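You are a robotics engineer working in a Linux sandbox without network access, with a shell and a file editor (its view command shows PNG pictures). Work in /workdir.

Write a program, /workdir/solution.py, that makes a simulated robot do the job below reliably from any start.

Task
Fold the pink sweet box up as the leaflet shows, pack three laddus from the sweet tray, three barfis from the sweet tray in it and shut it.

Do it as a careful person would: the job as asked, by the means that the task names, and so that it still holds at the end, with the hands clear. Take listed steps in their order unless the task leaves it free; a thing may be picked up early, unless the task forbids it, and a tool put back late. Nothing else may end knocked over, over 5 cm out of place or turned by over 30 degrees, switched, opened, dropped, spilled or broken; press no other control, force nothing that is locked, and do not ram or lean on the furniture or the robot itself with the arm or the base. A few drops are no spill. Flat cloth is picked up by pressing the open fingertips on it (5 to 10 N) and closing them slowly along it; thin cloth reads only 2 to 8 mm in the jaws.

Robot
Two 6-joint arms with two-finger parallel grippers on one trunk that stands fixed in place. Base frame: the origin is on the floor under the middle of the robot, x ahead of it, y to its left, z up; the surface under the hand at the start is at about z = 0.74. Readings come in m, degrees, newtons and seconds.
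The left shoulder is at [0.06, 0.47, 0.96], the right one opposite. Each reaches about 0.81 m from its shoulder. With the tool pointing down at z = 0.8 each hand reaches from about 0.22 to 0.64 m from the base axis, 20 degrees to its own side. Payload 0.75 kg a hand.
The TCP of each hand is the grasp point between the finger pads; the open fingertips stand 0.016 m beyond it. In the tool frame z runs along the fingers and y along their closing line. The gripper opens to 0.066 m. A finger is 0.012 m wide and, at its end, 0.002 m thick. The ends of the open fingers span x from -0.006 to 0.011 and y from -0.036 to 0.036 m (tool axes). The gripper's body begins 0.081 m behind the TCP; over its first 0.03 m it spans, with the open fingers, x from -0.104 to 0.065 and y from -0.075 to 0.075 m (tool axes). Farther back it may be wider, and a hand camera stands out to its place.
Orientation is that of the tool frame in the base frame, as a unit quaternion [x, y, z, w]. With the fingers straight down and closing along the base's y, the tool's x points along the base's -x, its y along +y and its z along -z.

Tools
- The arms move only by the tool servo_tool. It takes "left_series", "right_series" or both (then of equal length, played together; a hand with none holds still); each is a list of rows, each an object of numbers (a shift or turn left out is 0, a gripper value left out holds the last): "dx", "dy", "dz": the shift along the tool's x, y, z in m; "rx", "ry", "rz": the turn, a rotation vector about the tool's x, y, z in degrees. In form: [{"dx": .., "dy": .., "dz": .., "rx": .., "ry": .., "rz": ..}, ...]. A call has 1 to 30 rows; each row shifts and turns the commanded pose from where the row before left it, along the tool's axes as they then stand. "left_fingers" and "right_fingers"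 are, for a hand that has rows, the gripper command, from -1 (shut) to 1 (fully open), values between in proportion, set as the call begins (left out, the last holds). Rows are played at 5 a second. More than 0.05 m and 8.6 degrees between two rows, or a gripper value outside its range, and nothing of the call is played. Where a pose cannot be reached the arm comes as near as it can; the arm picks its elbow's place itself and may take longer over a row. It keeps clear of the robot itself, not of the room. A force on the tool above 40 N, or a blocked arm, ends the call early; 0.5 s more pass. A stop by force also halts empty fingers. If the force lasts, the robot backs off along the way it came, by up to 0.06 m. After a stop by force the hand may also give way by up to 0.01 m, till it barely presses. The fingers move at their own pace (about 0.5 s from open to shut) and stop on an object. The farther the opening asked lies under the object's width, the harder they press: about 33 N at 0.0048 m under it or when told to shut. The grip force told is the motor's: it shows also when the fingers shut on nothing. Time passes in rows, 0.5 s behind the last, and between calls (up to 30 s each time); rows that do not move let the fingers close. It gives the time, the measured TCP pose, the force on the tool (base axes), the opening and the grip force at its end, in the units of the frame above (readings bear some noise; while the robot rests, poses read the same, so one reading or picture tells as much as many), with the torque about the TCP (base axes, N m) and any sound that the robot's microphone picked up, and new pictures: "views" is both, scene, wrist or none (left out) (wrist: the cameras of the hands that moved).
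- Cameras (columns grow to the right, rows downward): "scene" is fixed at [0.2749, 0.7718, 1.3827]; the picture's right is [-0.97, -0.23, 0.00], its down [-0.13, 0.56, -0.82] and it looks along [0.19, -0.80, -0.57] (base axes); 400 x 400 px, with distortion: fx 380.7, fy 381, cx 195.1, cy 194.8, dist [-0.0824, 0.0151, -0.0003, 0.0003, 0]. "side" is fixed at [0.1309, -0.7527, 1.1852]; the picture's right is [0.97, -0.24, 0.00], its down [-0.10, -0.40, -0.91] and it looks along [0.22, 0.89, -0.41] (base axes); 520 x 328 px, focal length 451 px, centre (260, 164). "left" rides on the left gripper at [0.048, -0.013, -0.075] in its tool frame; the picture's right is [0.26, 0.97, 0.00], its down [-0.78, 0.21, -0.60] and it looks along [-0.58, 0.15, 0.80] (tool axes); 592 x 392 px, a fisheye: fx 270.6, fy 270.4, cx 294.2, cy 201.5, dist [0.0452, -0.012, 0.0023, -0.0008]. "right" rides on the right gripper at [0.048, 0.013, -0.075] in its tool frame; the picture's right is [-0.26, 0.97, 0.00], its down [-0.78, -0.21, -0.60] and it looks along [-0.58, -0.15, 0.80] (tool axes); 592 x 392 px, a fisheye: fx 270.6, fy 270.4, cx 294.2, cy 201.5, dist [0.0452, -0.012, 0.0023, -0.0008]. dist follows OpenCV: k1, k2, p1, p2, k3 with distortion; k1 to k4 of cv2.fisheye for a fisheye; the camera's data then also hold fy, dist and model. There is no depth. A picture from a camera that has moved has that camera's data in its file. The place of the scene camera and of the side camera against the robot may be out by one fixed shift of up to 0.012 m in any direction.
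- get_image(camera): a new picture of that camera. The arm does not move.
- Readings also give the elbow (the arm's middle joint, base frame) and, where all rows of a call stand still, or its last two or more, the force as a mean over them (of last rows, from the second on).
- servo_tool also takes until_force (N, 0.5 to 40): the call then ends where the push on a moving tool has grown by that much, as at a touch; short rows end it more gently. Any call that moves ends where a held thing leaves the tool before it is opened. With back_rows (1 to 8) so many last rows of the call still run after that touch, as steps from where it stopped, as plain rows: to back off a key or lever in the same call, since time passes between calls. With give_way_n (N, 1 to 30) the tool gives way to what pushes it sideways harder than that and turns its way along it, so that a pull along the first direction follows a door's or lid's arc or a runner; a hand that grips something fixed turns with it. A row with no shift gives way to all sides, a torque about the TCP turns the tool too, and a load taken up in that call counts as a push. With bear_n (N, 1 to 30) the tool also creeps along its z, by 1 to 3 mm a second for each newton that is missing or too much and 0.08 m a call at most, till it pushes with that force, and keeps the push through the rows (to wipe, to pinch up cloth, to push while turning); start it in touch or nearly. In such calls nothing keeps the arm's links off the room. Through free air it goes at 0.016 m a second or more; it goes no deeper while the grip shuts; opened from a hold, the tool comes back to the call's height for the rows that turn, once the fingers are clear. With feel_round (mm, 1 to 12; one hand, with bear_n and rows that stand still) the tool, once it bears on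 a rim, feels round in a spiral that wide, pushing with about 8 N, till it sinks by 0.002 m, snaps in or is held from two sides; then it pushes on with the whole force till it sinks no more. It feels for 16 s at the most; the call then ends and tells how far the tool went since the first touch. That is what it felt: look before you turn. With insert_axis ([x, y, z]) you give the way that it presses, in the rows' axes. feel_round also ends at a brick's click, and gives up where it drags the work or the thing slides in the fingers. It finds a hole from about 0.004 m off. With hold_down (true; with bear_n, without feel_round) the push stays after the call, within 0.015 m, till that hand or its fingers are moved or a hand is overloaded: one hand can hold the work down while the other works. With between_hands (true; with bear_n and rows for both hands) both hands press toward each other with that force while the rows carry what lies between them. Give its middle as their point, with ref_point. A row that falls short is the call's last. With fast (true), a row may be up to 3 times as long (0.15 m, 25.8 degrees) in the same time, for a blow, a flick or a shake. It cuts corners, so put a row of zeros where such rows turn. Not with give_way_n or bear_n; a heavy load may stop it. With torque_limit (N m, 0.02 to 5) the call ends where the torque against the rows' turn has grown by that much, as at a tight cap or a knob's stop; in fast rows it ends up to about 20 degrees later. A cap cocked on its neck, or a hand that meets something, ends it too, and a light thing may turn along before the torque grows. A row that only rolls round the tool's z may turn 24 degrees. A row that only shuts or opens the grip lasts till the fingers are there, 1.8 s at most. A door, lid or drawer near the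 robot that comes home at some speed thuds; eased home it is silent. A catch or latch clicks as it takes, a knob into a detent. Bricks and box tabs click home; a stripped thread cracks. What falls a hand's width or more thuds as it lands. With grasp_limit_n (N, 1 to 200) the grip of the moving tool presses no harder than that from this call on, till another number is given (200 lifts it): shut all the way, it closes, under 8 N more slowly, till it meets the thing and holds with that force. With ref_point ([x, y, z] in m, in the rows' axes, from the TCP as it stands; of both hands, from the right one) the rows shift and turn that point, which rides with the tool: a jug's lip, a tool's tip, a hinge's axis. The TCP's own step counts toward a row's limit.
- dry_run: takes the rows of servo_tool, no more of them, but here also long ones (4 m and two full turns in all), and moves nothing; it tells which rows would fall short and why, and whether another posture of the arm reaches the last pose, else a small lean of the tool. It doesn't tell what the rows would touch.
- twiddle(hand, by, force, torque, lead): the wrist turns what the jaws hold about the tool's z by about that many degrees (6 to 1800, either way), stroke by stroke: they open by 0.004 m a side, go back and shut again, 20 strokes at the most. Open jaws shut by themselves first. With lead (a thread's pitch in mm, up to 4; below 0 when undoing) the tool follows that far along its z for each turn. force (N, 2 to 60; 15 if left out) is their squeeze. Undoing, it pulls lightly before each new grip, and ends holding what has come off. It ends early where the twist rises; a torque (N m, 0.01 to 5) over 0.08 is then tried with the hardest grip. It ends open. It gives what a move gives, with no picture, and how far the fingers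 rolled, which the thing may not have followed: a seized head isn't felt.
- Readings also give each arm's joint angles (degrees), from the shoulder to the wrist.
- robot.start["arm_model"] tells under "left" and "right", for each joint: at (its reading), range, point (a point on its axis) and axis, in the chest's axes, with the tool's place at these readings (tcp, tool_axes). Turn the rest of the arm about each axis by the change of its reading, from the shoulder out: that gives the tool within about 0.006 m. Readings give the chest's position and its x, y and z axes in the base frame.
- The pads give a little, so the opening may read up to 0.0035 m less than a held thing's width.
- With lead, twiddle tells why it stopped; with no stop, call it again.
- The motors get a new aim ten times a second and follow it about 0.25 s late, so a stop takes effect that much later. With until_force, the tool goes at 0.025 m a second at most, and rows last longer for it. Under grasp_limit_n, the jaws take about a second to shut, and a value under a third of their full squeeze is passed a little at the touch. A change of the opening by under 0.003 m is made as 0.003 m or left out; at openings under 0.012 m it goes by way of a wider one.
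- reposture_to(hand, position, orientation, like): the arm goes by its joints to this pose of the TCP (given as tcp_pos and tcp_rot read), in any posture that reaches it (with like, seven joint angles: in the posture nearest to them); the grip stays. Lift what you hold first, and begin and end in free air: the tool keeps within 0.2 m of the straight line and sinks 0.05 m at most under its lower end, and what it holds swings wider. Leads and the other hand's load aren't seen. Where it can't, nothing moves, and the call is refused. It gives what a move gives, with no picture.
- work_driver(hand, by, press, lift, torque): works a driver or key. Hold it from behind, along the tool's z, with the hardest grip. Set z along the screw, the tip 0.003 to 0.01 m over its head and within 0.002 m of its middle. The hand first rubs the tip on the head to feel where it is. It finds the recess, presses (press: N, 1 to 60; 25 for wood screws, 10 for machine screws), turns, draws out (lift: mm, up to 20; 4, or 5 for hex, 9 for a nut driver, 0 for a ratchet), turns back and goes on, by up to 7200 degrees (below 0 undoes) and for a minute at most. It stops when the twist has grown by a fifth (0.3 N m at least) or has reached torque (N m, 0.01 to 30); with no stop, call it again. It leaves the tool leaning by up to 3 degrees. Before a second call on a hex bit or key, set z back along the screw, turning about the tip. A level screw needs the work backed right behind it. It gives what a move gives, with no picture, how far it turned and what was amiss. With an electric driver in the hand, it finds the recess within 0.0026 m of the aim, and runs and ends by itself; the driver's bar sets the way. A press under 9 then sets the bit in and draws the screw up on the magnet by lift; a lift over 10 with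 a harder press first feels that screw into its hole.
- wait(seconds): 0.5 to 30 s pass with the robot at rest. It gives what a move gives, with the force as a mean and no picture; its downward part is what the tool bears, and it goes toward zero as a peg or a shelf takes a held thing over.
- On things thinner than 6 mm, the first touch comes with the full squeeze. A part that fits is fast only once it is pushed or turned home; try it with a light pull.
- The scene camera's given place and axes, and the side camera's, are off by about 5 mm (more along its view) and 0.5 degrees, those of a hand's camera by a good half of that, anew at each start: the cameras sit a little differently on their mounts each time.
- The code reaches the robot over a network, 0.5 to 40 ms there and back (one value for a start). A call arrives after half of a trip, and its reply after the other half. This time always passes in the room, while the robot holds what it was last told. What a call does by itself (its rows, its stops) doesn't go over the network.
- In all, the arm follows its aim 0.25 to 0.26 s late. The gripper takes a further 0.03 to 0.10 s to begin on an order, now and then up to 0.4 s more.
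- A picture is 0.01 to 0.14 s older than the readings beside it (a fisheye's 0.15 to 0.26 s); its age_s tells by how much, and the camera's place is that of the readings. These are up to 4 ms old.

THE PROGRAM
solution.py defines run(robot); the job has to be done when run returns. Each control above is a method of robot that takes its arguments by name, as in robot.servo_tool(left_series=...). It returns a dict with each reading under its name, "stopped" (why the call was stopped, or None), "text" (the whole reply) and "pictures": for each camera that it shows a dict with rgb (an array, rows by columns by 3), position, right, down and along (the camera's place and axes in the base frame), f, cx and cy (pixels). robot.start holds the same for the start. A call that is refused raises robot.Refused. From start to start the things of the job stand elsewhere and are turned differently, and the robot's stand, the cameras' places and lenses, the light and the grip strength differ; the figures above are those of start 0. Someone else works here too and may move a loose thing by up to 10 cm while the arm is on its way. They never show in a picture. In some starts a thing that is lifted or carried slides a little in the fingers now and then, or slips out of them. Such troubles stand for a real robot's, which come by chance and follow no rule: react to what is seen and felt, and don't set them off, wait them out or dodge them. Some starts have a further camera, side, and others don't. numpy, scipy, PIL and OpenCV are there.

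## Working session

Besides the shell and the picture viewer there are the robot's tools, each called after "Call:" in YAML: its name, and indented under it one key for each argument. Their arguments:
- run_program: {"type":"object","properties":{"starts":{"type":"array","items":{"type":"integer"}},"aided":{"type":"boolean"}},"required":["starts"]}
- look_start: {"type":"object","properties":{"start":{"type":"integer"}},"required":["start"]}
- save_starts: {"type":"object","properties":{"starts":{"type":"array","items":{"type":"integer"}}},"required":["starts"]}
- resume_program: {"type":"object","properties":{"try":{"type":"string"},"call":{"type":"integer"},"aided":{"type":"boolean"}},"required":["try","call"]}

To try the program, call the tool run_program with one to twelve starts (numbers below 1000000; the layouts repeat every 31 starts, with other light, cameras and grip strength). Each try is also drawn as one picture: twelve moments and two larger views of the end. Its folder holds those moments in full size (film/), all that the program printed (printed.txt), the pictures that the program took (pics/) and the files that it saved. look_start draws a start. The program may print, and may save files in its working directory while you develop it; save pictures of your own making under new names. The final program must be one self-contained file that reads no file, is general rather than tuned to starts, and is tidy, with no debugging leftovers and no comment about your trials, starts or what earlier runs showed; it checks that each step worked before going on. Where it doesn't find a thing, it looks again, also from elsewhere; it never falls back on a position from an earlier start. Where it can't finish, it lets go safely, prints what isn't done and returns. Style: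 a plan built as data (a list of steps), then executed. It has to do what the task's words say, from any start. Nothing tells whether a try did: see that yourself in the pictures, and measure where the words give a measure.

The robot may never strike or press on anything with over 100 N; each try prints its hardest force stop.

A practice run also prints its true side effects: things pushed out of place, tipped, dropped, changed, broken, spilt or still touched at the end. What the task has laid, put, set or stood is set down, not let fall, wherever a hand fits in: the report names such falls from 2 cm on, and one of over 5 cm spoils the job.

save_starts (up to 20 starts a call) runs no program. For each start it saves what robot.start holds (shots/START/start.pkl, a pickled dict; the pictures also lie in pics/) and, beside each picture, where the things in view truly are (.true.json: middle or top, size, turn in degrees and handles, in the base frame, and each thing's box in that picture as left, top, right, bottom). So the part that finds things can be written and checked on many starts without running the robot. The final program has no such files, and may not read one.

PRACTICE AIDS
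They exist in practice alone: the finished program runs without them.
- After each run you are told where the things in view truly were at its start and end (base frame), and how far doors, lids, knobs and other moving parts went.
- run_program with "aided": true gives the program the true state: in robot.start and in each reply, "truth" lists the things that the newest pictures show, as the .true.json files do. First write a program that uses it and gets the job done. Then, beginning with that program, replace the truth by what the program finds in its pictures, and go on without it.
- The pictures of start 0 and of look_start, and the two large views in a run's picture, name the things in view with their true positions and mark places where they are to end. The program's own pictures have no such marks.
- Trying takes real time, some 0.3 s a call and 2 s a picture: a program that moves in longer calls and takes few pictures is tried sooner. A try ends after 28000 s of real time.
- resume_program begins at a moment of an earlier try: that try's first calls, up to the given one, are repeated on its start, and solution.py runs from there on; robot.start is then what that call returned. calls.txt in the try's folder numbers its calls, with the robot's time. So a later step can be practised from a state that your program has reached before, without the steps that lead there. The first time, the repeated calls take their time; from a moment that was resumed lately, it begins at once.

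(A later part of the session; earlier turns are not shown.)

```bash
cd /workdir; cat core.py; cat kin.py
```

```text
from kin import *
import pickle,time
np.set_printoptions(suppress=True,precision=1,linewidth=220)
LOG=open('log.txt','w')
RAW=open('raw.pkl','wb'); STATE=open('state.pkl','wb')
def log(*a): print(*a,file=LOG,flush=True)
UP=np.array([0,0,1.]); EX=np.array([1.,0,0]); EY=np.array([0,1.,0])
BAND=np.radians([.05,.72,.40,.18,.2,.18])
STIFF=np.array([68,350,380,60,90,10.])
def sag(h,q):
    T,J,pt=fk(h,q,True); ax=J[3:].T
    ms=[(0.8,1,(pt[1]+pt[2])/2),(0.35,2,(pt[2]+pt[3])/2),(0.4,3,(pt[3]+pt[4])/2),(0.1,4,(pt[4]+pt[5])/2),(0.7,5,put(T,[-0.01,0,-0.11]))]
    G=np.array([sum(m*np.cross(c-pt[j],[0,0,-9.81])@ax[j] for m,k,c in ms if k>=j) for j in range(6)])
    return G*np.radians([0,.17,.08,.65,.8,0])
NAMES={'left side':'sideL','right side':'sideR','front wall':'front','wall top':'top','inner wall':'inner','back wall':'back','lid':'lid','lid flap':'tuck','left front ear':'fearL','right front ear':'fearR','left back ear':'bearL','right back ear':'bearR','left lid wing':'wingL','right lid wing':'wingR'}
LIDS=('back','lid','tuck','wingL','wingR')
def unit(v): return np.asarray(v,float)/np.linalg.norm(v)
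def tool(z,x):
    z=unit(z); x=unit(x-z*(x@z)); return np.c_[x,np.cross(z,x),z]
def tip(side=0,opening=0.066): return np.array([.0035,side*opening/2,.014])
def at(R,p,point): return frame(R,np.asarray(p)-R@point)
def line(A,B,step=0.02,ang=6,point=np.zeros(3)):
    a,b=put(A,point),put(B,point); w=gap(A,B)[3:]
    n=max(1,int(np.ceil(max(np.linalg.norm(b-a)/step,np.degrees(np.linalg.norm(w))/ang))))
    return [at(rotv(w*i/n)@A[:3,:3],a+(b-a)*i/n,point) for i in range(1,n+1)]
class Stop(Exception): pass
class Hand:
    def __init__(s,rig,h):
        s.rig=rig; s.h=h; s.off=np.zeros(6); s.point=tip(); s.w=.066; s.give=np.zeros(6); s.push=np.zeros(3); s.reset(.8); s.cmd[:3,:3]=DOWN
    def reset(s,k=.15):
        q=s.q()-s.off; s.cmd=fk(s.h,q-k*sag(s.h,q)); s.aim=None; s.lead=np.zeros(6); s.bias=np.zeros(6)
    def q(s): return ik(s.h,tcp(s.rig.r,s.h))[0]+s.off
    def pose(s): return fk(s.h,s.q())
    def goal(s): return s.pose() if s.aim is None else fk(s.h,s.aim)
    def error(s): return put(s.goal(),s.point)-put(s.pose(),s.point)
    def rows(s,path,comp=True,push=None):
        q=s.q() if s.aim is None else s.aim; out=[s.cmd]
        f0=s.push; f1=s.push if push is None else np.asarray(push,float); s.push=f1 if f1.ndim==1 else f1[-1]
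        for i,T in enumerate(path):
            qn,m=ik(s.h,T,q)
            if m<0: log('  !! unreachable',m,np.degrees(qn))
            F=f0+(f1-f0)*(i+1)/len(path) if f1.ndim==1 else f1[i]; J=fk(s.h,qn,True)[1]
            give=J.T@np.r_[F,np.cross(T[:3,:3]@s.point,F)]/STIFF
            if comp: s.lead=np.clip(s.lead+(qn-q)*8+(give-s.give)*3,-BAND,BAND)
            q=qn; s.give=give; G=fk(s.h,q-s.off+s.lead+s.bias-sag(s.h,q)+give)
            out+=line(out[-1],G,0.045,8.2)
        s.aim=q; s.cmd=out[-1]
        return rows_of(out)
class Rig:
    def __init__(s,robot):
        s.robot=robot; s.r=robot.start; s.L=Hand(s,'left'); s.R=Hand(s,'right'); s.n=0; s.ang={}; s.true={}; s.B=None
    def save(s):
        st=dict(n=s.n,B=s.B,ang=dict(s.ang),key=np.r_[s.r['left_tcp_pos'],s.r['right_tcp_pos']],clock=s.r['clock'])
        for H in(s.L,s.R): st[H.h]={k:v for k,v in vars(H).items() if k!='rig'}
        pickle.dump(st,STATE); STATE.flush()
    def resume(s,name,n):
        f=open(f'/workdir/runs/{name}/state.pkl','rb')
        while True:
            st=pickle.load(f)
            if st['n']==n: break
        log('resumed',n,st['clock'],s.r['clock'],(np.r_[s.r['left_tcp_pos'],s.r['right_tcp_pos']]-st['key'])*1e3)
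        s.n=st['n']; s.Bt=s.B=st['B']; s.ang=st['ang']; s.true=dict(s.ang)
        for H in(s.L,s.R): vars(H).update(st[H.h])
        return s
    def play(s,H,path,f=None,tag='',comp=True,push=None,**k):
        return s.both({H:(path,f,push)},tag,comp,**k)
    def both(s,moves,tag='',comp=True,free=0,**k):
        rows={H:H.rows(path,comp,push) for H,(path,f,push) in moves.items()}; n=max(map(len,rows.values()))
        for H,(path,f,push) in moves.items():
            rows[H]+=[{'dx':0.}]*(n-len(rows[H]))
            if f is not None: k[H.h+'_fingers']=float(np.clip(f/0.033-1,-1,1)); H.w=f
        views=k.pop('views',None)
        for i in range(0,n,30):
            if views and i+30>=n: k['views']=views
            s.r=s.robot.servo_tool(**{H.h+'_series':rows[H][i:i+30] for H in moves},**k); s.n+=1
        r=s.r; out=[]
        for H in moves:
            e=gap(H.goal(),H.pose())
            pickle.dump((H.h,tag,H.cmd,{a:b for a,b in r.items() if a not in('pictures','text')}),RAW); RAW.flush()
            if r['stopped'] or any('out of reach' in a for a in r):
                H.reset()
            elif free: H.bias=np.clip(H.bias+free*(H.aim-H.q()),-.03,.03)
            out+=[H.h[0],tag,'e%.1f,%.1f,%.1f|%.1f'%(*e[:3]*1e3,np.degrees(np.linalg.norm(e[3:]))),'F%.0f,%.0f,%.0f'%tuple(r[H.h+'_wrist_force']),'o%.1f'%(r[H.h+'_opening']*1e3),r[H.h+'_grip_force']]
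        extra={a[:12]:str(b)[:70] for a,b in r.items() if not a.startswith(('left_','right_','chest','stopped ')) and a not in('text','truth','pictures','clock') and b and 'allow' not in a and 'so far' not in a}
        log(s.n,*out,s.truth(r),extra or ''); s.save()
        if r['stopped'] and 'held thing' in r['stopped']:
            return s.both({H:(line(H.goal(),path[-1],.006),None,None) for H,(path,f,push) in moves.items()},tag+' on',**k)
        if r['stopped'] and 'until_force' not in k: raise Stop(r['stopped'])
        return r
    def expect(s,B=None,**ang):
        for k,v in ang.items():
            if k in LIDS: s.ang[k]=v
            elif v>15 and s.ang[k]<v*.3: raise Stop(k+' did not follow')
    def go(s,H,T,step=0.02,ang=6,point=np.zeros(3),**k): return s.play(H,line(H.goal(),T,step,ang,point),**k)
    def swing(s,H,T,**k):
        q0=H.q() if H.aim is None else H.aim
        return s.play(H,joint_path(H.h,q0,ik(H.h,T)[0])[1:],free=.5,**k)
    def firm(s,H,n=2,tol=.001,mask=np.ones(3),top=15,**k):
        """raises the push till the tool is at its goal"""
        for i in range(n):
            e=H.error()*mask
            if np.linalg.norm(e)<tol: break
            T,J,_=fk(H.h,H.aim,True); J=J[:3]+np.cross(J[3:].T,T[:3,:3]@H.point).T
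            F=H.push+.8*np.linalg.solve(J/STIFF@J.T,e); F*=min(1,top/np.linalg.norm(F))
            s.play(H,[H.goal()]*2,push=F,tag='firm %.0f,%.0f,%.0f'%tuple(F),**k)
    def truth(s,r):
        if 'truth' not in r: return ''
        b=[e for e in r['truth'] if e['name']=='pink sweet box']; out=''
        if b:
            e=b[0]; s.Bt=box_frame(e['centre'][0],e['centre'][1],np.radians(e['yaw'])); out='%d,%d,%d,%d%s '%(*np.round(np.array(e['centre'])*1e3),e['yaw'],',tilt%s'%e['tilt'] if e['tilt'] else '')
        new={NAMES[e['name'][15:]]:e['now'] for e in r['truth'] if 'now' in e}
        ld=[e for e in r['truth'] if e['name']=='pink sweet box lid']
        if ld and 'back' not in new and b and not b[0]['tilt']:
            p=put(inv(s.Bt),ld[0]['centre']); l=np.radians(new['lid']); new['back']=np.degrees(np.arctan2(p[2],p[1]-.069)-np.arctan2(.064*np.sin(l),.045+.064*np.cos(l)))
        s.seen=list(new)
        out+=' '.join('%s=%.0f'%(k,v) for k,v in new.items() if abs(v-s.true.get(k,0))>1.5); s.true.update({k:v for k,v in new.items() if abs(v-s.true.get(k,0))>1.5}); s.ang.update({k:v for k,v in new.items() if k not in LIDS})
        return out
    def wait(s,t,tag='wait'):
        s.r=s.robot.wait(seconds=t); s.n+=1; log(s.n,tag,t,s.truth(s.r)); s.save()
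    def all(s): return '| '+' '.join('%s=%.0f'%(k,v) for k,v in s.ang.items() if abs(v)>1)
    def look(s,camera='scene',B=None):
        r=s.robot.get_image(camera=camera); s.n+=1
        log(s.n,'   look',camera,s.truth(r),s.seen); s.B=s.Bt; s.save()
        return r
def rig0(robot):
    g=Rig(robot); g.L.off=np.radians([-1.82,.68,-.6,4.53,.38,.38]); g.R.off=np.radians([.53,.34,-.03,-2.1,-.26,2.66])
    g.B=box_frame(.381,.105,np.radians(-58)); return g
def lean(o,tilt): return -unit(o)*np.sin(np.radians(tilt))-UP*np.cos(np.radians(tilt))

def radial(h,p,tilt,spin=0):
    o=unit((SHOULDER[h]-p)*[1,1,0]); z=lean(o,tilt)
    return tool(z,o)@rz(np.radians(spin))
from vis import *
JOINTS=[0,1,3,4,5,6]
LOW=np.radians([-175,-104,2,-175,5,-175]); HIGH=np.radians([175,70,178,175,126,175])
def rx(a): c,s=np.cos(a),np.sin(a); return np.array([[1,0,0],[0,c,-s],[0,s,c]])
def ry(a): c,s=np.cos(a),np.sin(a); return np.array([[c,0,s],[0,1,0],[-s,0,c]])
def rz(a): c,s=np.cos(a),np.sin(a); return np.array([[c,-s,0],[s,c,0],[0,0,1]])
LINKS=np.array([[0,0,0],[.0595,0,.3],[0,0,.2],[0,0,.1],[0,0,.105],[0,0,.095]])
SHOULDER={'left':np.array([.06,.47,.96]),'right':np.array([.06,-.47,.96])}
SIGN={'left':np.array([-1,1,1,-1,1,-1.]),'right':np.ones(6)}
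def joints(r,h): return np.radians(r[h+'_joint angles'])[JOINTS]*SIGN[h]
def fk(h,q,full=False):
    R=np.eye(3); p=SHOULDER[h]; ax=[]; pt=[]
    for i,f in enumerate((rz,ry,ry,rz,ry,rz)):
        ax.append(R[:,2 if f is rz else 1]); pt.append(p)
        R=R@f(q[i]); p=p+R@LINKS[i]
    T=frame(R,p)
    if not full: return T
    ax=np.array(ax); pt=np.array(pt)
    return T,np.r_[np.cross(ax,p-pt).T,ax.T],pt
UPPER=np.hypot(.0595,.3); BEND=np.arctan2(.0595,.3)
def ik(h,T,near=None,flip=None):
    """joint angles and how far inside its limits the arm is (radians; negative: out of reach)"""
    w=T[:3,3]-0.2*T[:3,2]-SHOULDER[h]
    q1=np.arctan2(w[1],w[0]); d=np.linalg.norm(w)
    c=(d*d-UPPER**2-0.09)/(0.6*UPPER); e=np.arccos(np.clip(c,-1,1))
    q2=np.arctan2(np.hypot(w[0],w[1]),w[2])-np.arctan2(.3*np.sin(e),UPPER+.3*np.cos(e))-BEND
    q3=e+BEND
    M=(rz(q1)@ry(q2+q3)).T@T[:3,:3]
    q5=np.arccos(np.clip(M[2,2],-1,1)); q4=np.arctan2(M[1,2],M[0,2]); q6=np.arctan2(M[2,1],-M[2,0])
    q=np.array([q1,q2,q3,q4,q5,q6])
    return q,min((q-LOW).min(),(HIGH-q).min(),e-0.2 if c<1 else -0.2-(c-1)*5)
def gap(A,B): return np.r_[B[:3,3]-A[:3,3],cv2.Rodrigues(B[:3,:3]@A[:3,:3].T)[0].ravel()]
def tcp(r,h): return frame(Rot.from_quat(r[h+'_tcp_rot']).as_matrix(),r[h+'_tcp_pos'])
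def rows_of(path):
    out=[]
    for A,B in zip(path,path[1:]):
        d=inv(A)@B; v=np.r_[d[:3,3],np.degrees(cv2.Rodrigues(d[:3,:3])[0].ravel())]
        out.append(dict(zip(('dx','dy','dz','rx','ry','rz'),map(float,v))))
    return out
def joint_path(h,q0,q1,step=0.035,ang=7.5):
    n=1
    while True:
        P=[fk(h,q0+(q1-q0)*i/n) for i in range(n+1)]
        g=np.array([gap(a,b) for a,b in zip(P,P[1:])])
        k=max(np.linalg.norm(g[:,:3],axis=1).max()/step,np.degrees(np.linalg.norm(g[:,3:],axis=1).max())/ang,np.degrees(np.abs(q1-q0).max())/n/12)
        if k<=1: return P
        n=int(np.ceil(n*k))
DOWN=np.diag([-1.,1,-1])
```

```bash
cd /workdir; cat ops.py
```

```text
from core import *
import core
mm=1e-3; rad=np.radians
def BP(g,x,y,z): return put(g.B,[x*mm,y*mm,z*mm-CARD/2])
def axes(g,spin,lx=0,ly=0):
    """hand whose x runs at `spin` degrees from the box's X, leaning lx, ly degrees toward box +X, +Y"""
    R=g.B[:3,:3]
    return tool(R@[-np.tan(rad(lx)),-np.tan(rad(ly)),-1],R@[np.cos(rad(spin)),np.sin(rad(spin)),0])
def corner(Rl,sd,w): return tip(sd,w)+[np.clip(-Rl[2,0]*30,-1,1)*.004,0,0]
def floor(p): return np.r_[p[:2],max(p[2],TABLE)]
def up(T,h): return frame(None,UP*h)@T
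def pin(g,H,xy,hand,F=18,z=2.8,high=70):
    Rl=axes(g,*hand); tp=H.point=corner(Rl,0,0)
    g.swing(H,at(Rl,BP(g,*xy,high+z),tp),f=0,tag='pin over')
    g.go(H,at(Rl,BP(g,*xy,z+.5),tp),tag='pin near',step=0.01)
    g.play(H,[H.goal()]*3,push=-UP*F,tag='pin press')
def rise(g,H,h=.08,**k):
    if np.linalg.norm(H.push)>8: g.play(H,[H.goal()]*2,push=UP*0,tag='ease')
    g.go(H,up(H.goal(),h),push=UP*0,tag='rise',**k)
PARK={'left':(.33,.33,.93),'right':(.33,-.22,.93)}
def park(g,H,**k): g.swing(H,frame(DOWN,PARK[H.h]),tag='park',**k)
def hinge(g,name,ang={}):
    p=PANELS[name]; F=g.B@panel_frames(ang)[p['parent']]
    return put(F,p['pivot']),F[:3,:3]@p['axis']
def trace(H,Rl,tp,pts,step=.004):
    out=[H.goal()]
    for p in pts: out+=line(out[-1],at(Rl,p,tp),step,6,tp)
    return out[1:]
def dense(H,Ts,step=.01):
    out=[H.goal()]
    for T in Ts: out+=line(out[-1],T,step,6,H.point)
    return out[1:]
def meet_edge(g,H,xy,o,Rl,w,N,high=60):
    sd=np.sign(Rl[:,1]@o); tp=H.point=corner(Rl,sd,w); e=BP(g,*xy,0)
    g.swing(H,at(Rl,e+o*.007+UP*high*mm,tp),tag='over',f=w)
    g.go(H,at(Rl,e+o*.007+UP*.012,tp),tag='down',free=.5)
    g.play(H,[at(Rl,e+o*.006+UP*z,tp) for z in(.006,.003,.0005,0,0)]+[at(Rl,e+o*.001*d,tp) for d in(4.5,3,1.5,0,0,0)],push=[UP*0]*3+[-UP*3,-UP*7]+[-o*(N+2)*k-UP*6 for k in np.linspace(1/6,1,6)],tag='meet')
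    return tp
def lift(g,H,name,xy,o,hand,w=.04,N=11,T=2,top=41,da=3,roll=.6,split=1):
    Rl=axes(g,*hand); o=g.B[:3,:3]@np.r_[o,0]; tp=meet_edge(g,H,xy,o,Rl,w,N)
    c,ax=hinge(g,name); e=put(H.pose(),tp)-c; core.log('edge at',put(inv(g.B),c+e)*1e3)
    for A in np.array_split(np.r_[0,2,np.arange(4.5,top+.1,da)],split):
        Q=[rotv(ax*rad(a)) for a in A]
        g.play(H,[at(rotv(ax*rad(a*roll))@Rl,c+q@e,tp) for q,a in zip(Q,A)],push=[q@(-o*N+UP*T*min(1,a/10)) for q,a in zip(Q,A)],tag='arc%d'%A[-1])
    g.expect(**{name:top})
    g.play(H,dense(H,[at(Rl,put(H.goal(),tp)+o*.012,tp)]),push=UP*0,tag='off')
def overbend(g,H,name,xy,o,rest,top,r=.045,deep=.010,hold=12,hand=None):
    Rl=H.goal()[:3,:3]; tp=H.point; o=g.B[:3,:3]@np.r_[o,0]
    c,ax=hinge(g,name); e=BP(g,*xy,1.4); c=c+ax*((e-c)@ax)
    pt=lambda a,r,t=.0014:c+rotv(ax*rad(a))@(o*r-UP*t)
    g.play(H,trace(H,Rl,tp,[floor(pt(rest,r)+o*.008-UP*deep)],.005),push=UP*0,tag='behind')
    A=np.arange(rest,90,6); B=np.linspace(90,top,9)
    g.play(H,trace(H,Rl,tp,[floor(pt(rest,r)-UP*deep)]),tag='meet')
    g.play(H,[at(Rl,floor(pt(a,r)-UP*deep),tp) for a in A],push=[rotv(ax*rad(a))@(-o*4*np.cos(rad(a))+UP*3) for a in A],tag='up')
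    if hand: Rl=axes(g,*hand)
    g.play(H,dense(H,[at(Rl,pt(a,r-deep),tp) for a in B]),push=rotv(ax*rad(top))@(UP*4),tag='over')
    if hold: g.wait(hold)
    g.play(H,trace(H,Rl,tp,[pt(a,r-deep+.003) for a in np.arange(top-10,64,-12)],.01),push=UP*0,tag='back')
    g.expect(**{name:.62*(top-6)})
    rise(g,H,.05)
def finger_points(w,sides=(-1,1),top=.075):
    h=np.arange(0,top,.002); P=[]
    for sd in sides:
        for y in(w/2+0*h,w/2+.003+h*.39):
            for k in(0,.5,1): P.append(np.c_[(-.0015-.40*h)*(1-k)+k*(.0085+.28*h),sd*y,.014-h])
    return np.concatenate(P)
def touch(g,name,ang,xy,Rl,tp,P,face=-1,off=0):
    """pose with the tip over the point xy (mm, blank) of the panel, moved along the normal till the fingers touch that face"""
    F=g.B@panel_frames(ang)[name]; T=at(Rl,put(F,[xy[0]*mm,xy[1]*mm,0]),tp)
    Q=put(inv(F)@T,P); a=PANELS[name]['poly'][:,:2]; t=np.roll(a,-1,0)-a; n=np.c_[t[:,1],-t[:,0]]
    ins=((Q[:,:2]@n.T-(a*n).sum(1))<0).all(1)
    d=CARD/2-(Q[ins,2]*face).min() if ins.any() else CARD/2
    return frame(None,F[:3,2]*face*(d+off))@T
def ear(g,H,name,spin,lean0,lean1,follow=80,top=148,r=38,z=8,hold=8,w=.045):
    sx=-1 if name[-1]=='L' else 1; sy=-1 if name[0]=='f' else 1; turn=sx*sy
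    sd=np.sign(axes(g,spin)[:,1]@g.B[:3,0]*sx); tp=H.point=tip(sd,w)
    side='side'+name[-1]; s0=g.ang[side]; P=finger_points(w,(sd,))
    def pose(a,off=0):
        k=np.interp(a,[40,110],[0,1]); Rl=axes(g,spin+turn*min(a,follow),*(np.array(lean0)*(1-k)+np.array(lean1)*k))
        s=np.interp(a,[0,50,90,150],[s0,min(s0,84),min(s0,82),74])
        return touch(g,name,{side:s,name:a},(sx*(91.5+z+np.interp(a,[40,90],[0,8])),sy*(65.7+r)),Rl,tp,P,off=off)
    g.swing(H,up(pose(0,.012),.06),tag='ear over',f=w)
    g.play(H,dense(H,[pose(0,.008)]),tag='ear down')
    for A in((0,15,30),(45,60,75,90),np.linspace(105,top,4)):
        g.play(H,dense(H,[pose(a) for a in A]),tag=name); g.expect(**{name:A[-1]})
    if hold: g.wait(hold)
    g.play(H,dense(H,[pose(a,.003) for a in np.arange(top-15,69,-15)],.012),tag='back'); g.expect(**{name:85})
    rise(g,H,.055)
def carry(g,spots,goal,F=12,lag=.35):
    """two fingertips press on the blank and take it to the pose `goal`; spots: {hand:(xy, lean)}"""
    ax=lambda H,p,t:radial(H.h,p,t)
    for H,(xy,t) in spots.items():
        Rl=ax(H,BP(g,*xy,0),t); tp=H.point=corner(Rl,0,0)
        g.swing(H,at(Rl,BP(g,*xy,70),tp),f=0,tag='pin over')
        g.go(H,at(Rl,BP(g,*xy,3.3),tp),tag='pin near',step=0.01)
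    g.both({H:([H.goal()]*3,None,-UP*F) for H in spots},'press')
    B0=g.B; Bs=line(B0,goal,.006,1.5); mv={}
    for H,(xy,t) in spots.items():
        P=np.array([put(B@inv(B0),put(H.goal(),H.point)) for B in [B0]+Bs]); d=np.diff(P,axis=0); d/=np.linalg.norm(d,axis=1)[:,None]+1e-4
        mv[H]=([at(B[:3,:3]@B0[:3,:3].T@H.goal()[:3,:3],p,H.point) for B,p in zip(Bs,P[1:])],None,d*F*lag-UP*F)
    g.both(mv,'carry'); g.expect(goal)
    g.both({H:([H.goal()]*3,None,UP*0) for H in spots},'ease')
    g.both({H:(line(H.goal(),up(H.goal(),.07)),None,UP*0) for H in spots},'rise')
SITE_A=box_frame(.343,.10,rad(-90))
def side(g,s):
    H,O=(g.L,g.R) if s<0 else (g.R,g.L); n='sideL' if s<0 else 'sideR'
    lift(g,H,n,(s*136.5,0),(s,0),(-90,s*9,0)); overbend(g,H,n,(s*136.5,0),(s,0),14,140,hand=(-90,s*25,0))
def walls(g):
    L,R=g.L,g.R
    pin(g,R,(45,0),(-90,28,0)); side(g,-1); rise(g,R); park(g,R)
    pin(g,L,(-52,0),(-90,-26,0)); side(g,1)
    rise(g,L)
def ears(g):
    L,R=g.L,g.R
    pin(g,L,(-39,49),(-83,-22,2)); ear(g,R,'fearR',-90,(15,15),(15,1),follow=84); rise(g,L)
    pin(g,L,(-38,-33),(-40,-22,2)); ear(g,R,'bearR',-90,(23,-4),(28,2),follow=72,r=34); rise(g,L); park(g,L)
    pin(g,R,(40,25),(-150,21,8)); ear(g,L,'fearL',-90,(-14,14),(-14,4),follow=83); rise(g,R)
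    pin(g,R,(40,-21),(-140,16,-9)); ear(g,L,'bearL',-90,(-15,-1),(-23,10),follow=66,r=34); rise(g,R)
def seat(g):
    carry(g,{g.L:((-108,92),12),g.R:((112,-40),12)},SITE_A)
def shift(g,H,name,goals,spin=-90,lean=(0,0),y=0,z=22,w=.035):
    sx=-1 if name=='sideL' else 1; tp=H.point=tip(0,0)
    Rl=axes(g,spin,*lean); x0=sx*(91.5+35*np.cos(rad(g.ang[name])))
    g.swing(H,at(Rl,BP(g,x0,y,85),tp),f=w,tag='grip over')
    g.play(H,dense(H,[at(Rl,BP(g,x0,y,z),tp),at(Rl,BP(g,sx*92,y,z),tp)]),tag='grip down')
    g.play(H,[H.goal()]*3,f=.001,tag='grip')
    K=inv(g.B)@H.goal(); Bs=[g.B]
    for B in goals: Bs+=line(Bs[-1],B,.008,2.5)
    if goals: g.play(H,[B@K for B in Bs[1:]],tag="shift"); g.expect(Bs[-1])
    g.play(H,[H.goal()]*2,f=.025,tag='let go'); rise(g,H,.06)
def chain_pts(g,f,t,i,r):
    F=g.B@panel_frames({'front':f,'top':t,'inner':i})['inner']
    return put(F,[0,-.1208-r*mm,-CARD/2])
SITE_B=box_frame(.336,.123,rad(-20))

def front_up(g,H,spin=-90,ly=0,N=9,w=.06,top=48,roll=0,y=-107):
    X,Y=g.B[:3,0],g.B[:3,1]; o=X; Rl=axes(g,spin,11,ly); tp=meet_edge(g,H,(91.5,y),o,Rl,w,N)
    c,ax=hinge(g,'front'); e=put(H.pose(),tp)-c; core.log('edge at',put(inv(g.B),c+e)*1e3)
    for A in(np.r_[0,2,np.arange(5,24,3)],np.arange(27,top+1,4)):
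        Q=[rotv(ax*rad(a)) for a in A]
        g.play(H,[at(rotv(ax*rad(a*roll))@Rl,c+q@e,tp) for q,a in zip(Q,A)],push=[-o*N+q@UP*3*min(1,a/10) for q,a in zip(Q,A)],tag='arc')
        g.expect(front=A[-1])
    g.play(H,dense(H,[frame(None,o*.008)@H.goal()]),push=UP*0,tag='off'); g.expect(front=.5*(top-6))
    rise(g,H,.07)
def chain_yz(f,t,i,r):
    return put(panel_frames({'front':f,'top':t,'inner':i})['inner'],[0,-.1208-r*mm,-CARD/2])[1:]*1e3+[0,1.4]
def roll(g,H,rest=15,spin=180,w=.054,r=31):
    sd=np.sign(axes(g,spin)[:,1]@g.B[:3,1]); tp=H.point=tip(sd,w); deep=15; Y=g.B[:3,1]
    def pose(f,t,i,back=0):
        a=f+t+i; Rl=axes(g,spin,0,np.interp(a,[15,45,180],[-4,-12,-15]))
        if a<104:
            y,z=chain_yz(f,t,i,44); return at(Rl,BP(g,0,y-back,z),tp+[0,sd*(.003+.39*deep*mm),-deep*mm])
        y,z=chain_yz(f,t,i,np.interp(a,[104,150],[44-deep,r])); n=np.array([-np.sin(rad(a)),-np.cos(rad(a))])
        return at(Rl,BP(g,0,y+1.5*n[0],z+1.5*n[1]),tp+[0,sd*.0015,0])
    g.swing(H,up(pose(rest,0,0,14),.04),f=w,tag='roll over')
    g.play(H,dense(H,[pose(rest,0,0,12)]),tag='roll down')
    st=lambda u:(rest+(92-rest)*u,42*u,14*u)
    g.play(H,dense(H,[pose(*st(u)) for u in np.linspace(0,1,13)],.008),push=Y*3,tag='wall'); g.expect(front=92)
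    g.play(H,dense(H,[pose(91,42+28*u,14+8*u) for u in(.33,.67,1)],.008),push=-UP*5+Y*3,tag='top',views='wrist'); g.expect(front=92)
    for a in(190,205,220,235,247):
        t=np.interp(a,[180,225],[70,90]); y,z=chain_yz(90,t,a-90-t,np.interp(a,[180,240],[r,r+2])); ly=np.interp(a,[200,262],[-15,0])
        wd=(y+70.4)/np.cos(rad(ly))*mm; H.point=tip(sd,wd)
        g.play(H,dense(H,[at(axes(g,spin,0,ly),BP(g,0,y,z),H.point)],.006),f=wd,push=-UP*np.interp(a,[190,235],[7,16]),tag='inner%d'%a)
    H.point=tip(-sd,wd); T=at(axes(g,spin),BP(g,0,-70.4,9),H.point)
    g.play(H,dense(H,[T],.003),push=-UP*18,tag='deep')
    H.point=tip(0,0); T=at(axes(g,spin),BP(g,0,-65.6,9),H.point)
    g.play(H,dense(H,[T,T,T],.003),f=0,push=-UP*2,tag='squeeze')
    g.expect(front=90)
    g.wait(2)
    g.play(H,[H.goal()]*2,f=.025,push=UP*0,tag='let go'); rise(g,H,.06)
def pinch(g,H,name,xy,flip=1,w=.035,tilt=0,high=.06):
    """take the panel at the blank point xy from above"""
    F=g.B@panel_frames(g.ang)[name]; p=put(F,[xy[0]*mm,xy[1]*mm,0]); y=F[:3,2]*flip
    z=unit(-UP+y*(y@UP)); Rl=np.c_[np.cross(y,z),y,z]@ry(rad(tilt)); tp=H.point=tip(0,0)
    g.swing(H,at(Rl,p-z*high,tp),f=w,tag='grip over')
    g.go(H,at(Rl,p,tp),step=.012,tag='grip down')
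    g.play(H,[H.goal()]*3,f=0,tag='grip')
    return inv(g.B)@H.goal()
def tip_over(g,H,K,name,top,hold=8,F=6):
    c,ax=hinge(g,name); A=np.arange(0,top+.1,top/10); T=lambda a:frame(rotv(-ax*rad(a)),c-rotv(-ax*rad(a))@c)@g.B@K
    H.point=put(inv(T(0)),c+ax*((T(0)[:3,3]-c)@ax))
    g.play(H,[T(a) for a in A],push=[-UP*F*min(1,a/8) for a in A],tag='tip'); g.expect(**{name:top})
    g.wait(hold)
    g.play(H,[T(a) for a in A[::-1]],push=UP*0,tag='tip back'); g.expect(**{name:top*.5})
def let_go(g,H,w=.025):
    g.play(H,[H.goal()]*2,f=w,tag='let go'); rise(g,H,.06)
FLAPS={'sideL':((-1,0),136.5,45),'sideR':((1,0),136.5,45),'wingL':((-1,0),125,38.2),'wingR':((1,0),125,38.2),'tuck':((0,1),281,39)}
def flap(g,H,name,along,spin,side_lean,over_lean,top,roll=.6,hold=10):
    o,edge,r=FLAPS[name]; o=np.array(o); t=np.abs(o[::-1]); xy=o*edge+t*along
    lift(g,H,name,xy,o,(spin,*(o*9+t*side_lean)),roll=roll)
    overbend(g,H,name,xy,o,14,top,r=r*mm,hand=(spin,*(o*over_lean+t*side_lean)),hold=hold)
def move(g,H,K,goals,lift=0.):
    Bs=[g.B]
    for B in goals: Bs+=line(Bs[-1],B,.008,2.5)
    g.play(H,[up(B@K,lift) for B in Bs[1:]],tag="shift"); g.expect(Bs[-1]); g.B=Bs[-1]
def pframe(g,name,**ang): return g.B@panel_frames({**g.ang,**ang})[name]
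def inplane(F,d,flip):
    z=F[:3,:3]@[np.cos(rad(d)),np.sin(rad(d)),0]; y=F[:3,2]*flip
    return np.c_[np.cross(y,z),y,z]
def clasp(g,H,name,xy,d,flip,w=.04,back=.06,off=0,swing=True):
    """pinch the panel with the tips at its point xy, the fingers pointing along the direction d of the blank"""
    F=pframe(g,name); Rl=inplane(F,d,flip); p=put(F,[xy[0]*mm,xy[1]*mm,off*mm]); tp=H.point=tip(0,0)
    if swing: g.swing(H,at(Rl,p-Rl[:,2]*back,tp),f=w,tag='grip over')
    g.go(H,at(Rl,p,tp),step=.012,tag='grip down',free=.5)
    g.play(H,[H.goal()]*3,f=0,tag='grip')
    return inv(g.B)@H.goal()
def draw_back(g,H,d=.05,w=.04):
    g.play(H,[H.goal()]*2,f=w,push=UP*0,tag='let go')
    g.go(H,H.goal()@frame(None,[0,0,-d]),tag='draw back')
def about(c,ax,a): R=rotv(ax*rad(a)); return frame(R,c-R@c)
def bend(g,H,name,xy,d,flip,top=100,hold=5,back=.05):
    clasp(g,H,name,xy,d,flip,back=back,w=.035); c,ax=hinge(g,name,g.ang); T=H.goal(); a0=g.ang[name]
    for A in np.array_split(np.linspace(0,top-a0,21)[1:],2):
        g.play(H,[about(c,ax,a)@T for a in A],tag='bend'); g.expect(**{name:A[-1]})
    g.wait(hold); rest=.62*(top-6)
    g.play(H,[about(c,ax,a-a0)@T for a in np.linspace(top,rest,7)[1:]],tag='bend back'); g.expect(**{name:rest})
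    draw_back(g,H,back,.025)
def crease(g,H,name,along,d,flip,r=27,hold=8,w=.05,last=0,part=False):
    """one finger behind the lid, the other folds the flap down on it"""
    o,edge,depth=FLAPS[name]; o=np.r_[o,0.]; F=pframe(g,'lid'); Rl=inplane(F,d,flip); Z=F[:3,2]; O=F[:3,:3]@o
    c=put(F,(o*(edge-depth)+np.abs(o[[1,0,2]])*along)*mm)
    sk=np.abs(Rl[:,0]@O)*.005+.002
    def pose(a,w,off=0):
        u=O*np.cos(rad(a))+Z*np.sin(rad(a)); n=O*np.sin(rad(a))-Z*np.cos(rad(a))
        return at(Rl,c+u*r*mm+n*(CARD/2+off)+O*(sk-.002),tip(flip,w))
    a0=g.ang[name]-15; H.point=tip(flip,w)
    g.swing(H,pose(a0,w,.004)@frame(None,[0,0,-.04]),f=w,tag='crease over')
    g.go(H,pose(a0,w,.006),step=.012,tag='crease down',free=.5)
    g.play(H,dense(H,[pose(a,w) for a in np.linspace(a0,100,6)]),push=-O*5,tag='crease 100'); g.expect(**{name:100})
    if part: g.play(H,dense(H,[pose(a,w,.004) for a in(85,70,55)]),push=O*0,tag='crease back'); return
    for a in(120,140):
        wd=r*mm*np.sin(rad(a))+.006; H.point=tip(flip,wd)
        g.play(H,dense(H,[pose(a,wd)],.004),f=wd,push=-O*5*np.sin(rad(a)),tag='crease %d'%a)
    T=at(Rl,c-O*.019+Z*CARD/2,tip(0,0)); H.point=tip(0,0)
    g.play(H,dense(H,[T]*4,.004),f=last,push=O*0,tag='crease flat'); g.expect(**{name:175})
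    if hold: g.wait(hold)
SITE_F=box_frame(.31,.08,rad(-90))
def back_wall(g,site=SITE_F,flip=1,d=90):
    L=g.L; K=clasp(g,L,'front',(0,-90),d,flip,off=3.4,w=.04)
    tip_over(g,L,K,'back',92); g.expect(back=54); L.point=tip(0,0); move(g,L,K,[site]); let_go(g,L,.035)
def lid_to(g,H,K,states,F=0,tag='lid'):
    """the hand, which holds the lid, takes it through these (back, lid) angles"""
    g.play(H,dense(H,[pframe(g,'lid',back=b,lid=l)@K for b,l in states]),push=-UP*F,tag=tag); g.ang.update(back=states[-1][0],lid=states[-1][1])
def raise_lid(g,d=-33,flip=1):
    L=g.L; clasp(g,L,'lid',(-68,196),d,flip,w=.05); K=inv(pframe(g,'lid'))@L.pose(); b,l=g.ang['back'],g.ang['lid']
    lid_to(g,L,K,np.linspace((b,l),(78,64),14),F=3); g.look('scene'); g.wait(8)
    lid_to(g,L,K,np.linspace((78,64),(50,34),8)); g.ang.update(back=42,lid=42); return K
def follow(g,H,K):
    g.B=H.pose()@inv(K)@inv(panel_frames(g.ang)['lid']); log('   lid at',(put(inv(g.Bt@panel_frames(g.true)['lid'])@pframe(g,'lid'),[0,.19,0])-[0,.19,0])*1e3)
def relax(g):
    g.both({H:([H.pose()]*2,None,UP*0) for H in(g.L,g.R)},'relax')
def lid_flaps(g,K,tuck=True):
    L,R=g.L,g.R; follow(g,L,K)
    g.but=['tuck']; bend(g,R,'tuck',(48,258),202,-1,top=95); follow(g,L,K)
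    g.but=['wingR']; bend(g,R,'wingR',(104,192),236,1,top=95); follow(g,L,K)
    g.but=['wingR','lid']; crease(g,R,'wingR',180,195,1); g.but=(); relax(g); follow(g,L,K); K=inv(pframe(g,'lid'))@R.pose(); draw_back(g,L,.06); follow(g,R,K)
    g.but=['wingL']; bend(g,L,'wingL',(-104,192),-60,-1,top=95); follow(g,R,K)
    g.but=['wingL','lid']; crease(g,L,'wingL',180,-15,-1); g.but=(); relax(g); follow(g,R,K); K=inv(pframe(g,'lid'))@L.pose(); draw_back(g,R,.07,.06); g.expect(wingR=105); follow(g,L,K)
    if tuck: g.but=['tuck','lid']; crease(g,R,'tuck',25,235,-1); g.but=(); relax(g); draw_back(g,R,.06,.06); g.expect(tuck=105)
    draw_back(g,L,.07,.06)
SITE_P=box_frame(.33,.05,rad(5))
def turn(g,site):
    L=g.L; K=clasp(g,L,'front',(0,-90),90,1,off=3.4,w=.04); move(g,L,K,[site]); let_go(g,L,.035)
def backstop(g,H,spin=90,ly=-30,w=.06):
    Rl=axes(g,spin,0,ly); H.point=tp=tip(0,0)+[.005*np.sign(Rl[:,0]@g.B[:3,1]),0,0]
    g.swing(H,at(Rl,BP(g,0,-90,70),tp),f=w,tag='stop over')
    g.play(H,dense(H,[at(Rl,BP(g,0,-80,22),tp),at(Rl,BP(g,0,-71,22),tp)]),tag='stop',free=.5)
def corner_pose(g,b,l,off=0,spin=0,s=55,w=.064):
    p=put(panel_frames(dict(back=b,lid=l))['lid'],[0,.114+s*mm,-CARD/2-.001-off])
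    Rl=axes(g,spin,0,min(50,np.degrees(np.arccos(np.clip((.0704-p[1])/w,-1,1)))))
    tp=tip(-np.sign(Rl[:,1]@g.B[:3,1]),w); return at(Rl,put(g.B,p),tp),tp
def lower(g,H,spin=0,w=.064):
    pose=lambda *a:corner_pose(g,*a,spin=spin)[0]; b,l=g.ang['back'],g.ang['lid']; H.point=corner_pose(g,b,l,spin=spin)[1]
    nrm=lambda b,l:pframe(g,'lid',back=b,lid=l)[:3,2]
    g.swing(H,up(pose(b,l,.03),.04),f=w,tag='shut over'); g.play(H,dense(H,[pose(b,l,.008)]),tag='shut near',free=.5)
    for S in(np.linspace((b,l),(70,46),5),np.linspace((75,46),(88,62),6)):
        g.play(H,dense(H,[pose(*x) for x in S]),push=nrm(*S[-1])*4,tag='shut %d'%S[-1].sum()); g.expect(back=S[-1][0],lid=S[-1][1])
def tuck_in(g,spin=0,r=22,top=110):
    L,R=g.L,g.R; Rl=axes(g,90,0,-33); R.point=tp=tip(0,0)+[.005,0,0]; Y=g.B[:3,1]
    def pose(l,t,off=0): return at(Rl,put(pframe(g,'tuck',back=88,lid=l,tuck=t),[0,.242+r*mm,-CARD/2-off]),tp)
    t0=g.ang['tuck']; l0=g.ang['lid']
    g.play(R,dense(R,[frame(None,-Y*.03)@R.goal(),frame(None,-Y*.03)@pose(l0,t0-10,.01),pose(l0,t0-10,.006)],.012),tag='tuck near',free=.5,f=.05,views='wrist')
    g.both({R:(dense(R,[pose(l0,t) for t in np.linspace(t0,top,7)]),None,Y*7),L:([L.goal()]*6,None,-Y*7-UP*1)},'tuck push',views='wrist')
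    for Ls in(np.linspace(l0,74,4)[1:],np.linspace(74,81,3)[1:]):
        g.both({R:([pose(l,top) for l in Ls],None,None),L:([corner_pose(g,88,l,spin=spin)[0] for l in Ls],None,-Y*7-UP*3)},'tuck down',views='wrist'); g.expect(lid=Ls[-1],tuck=top)
    g.both({R:(dense(R,[frame(None,-Y*.025+UP*.01)@R.goal()]),None,Y*0),L:([L.goal()]*3,None,-UP*5)},'tuck off',views='wrist')
    g.play(L,[corner_pose(g,90,l,spin=spin)[0] for l in(83,86,88,90,90)],push=-UP*14,tag='home',views='wrist'); g.expect(lid=90,back=90,tuck=90)
    g.wait(5); rise(g,L,.06); g.look('right'); g.wait(20); g.look('right'); g.wait(30); g.look('right')
```

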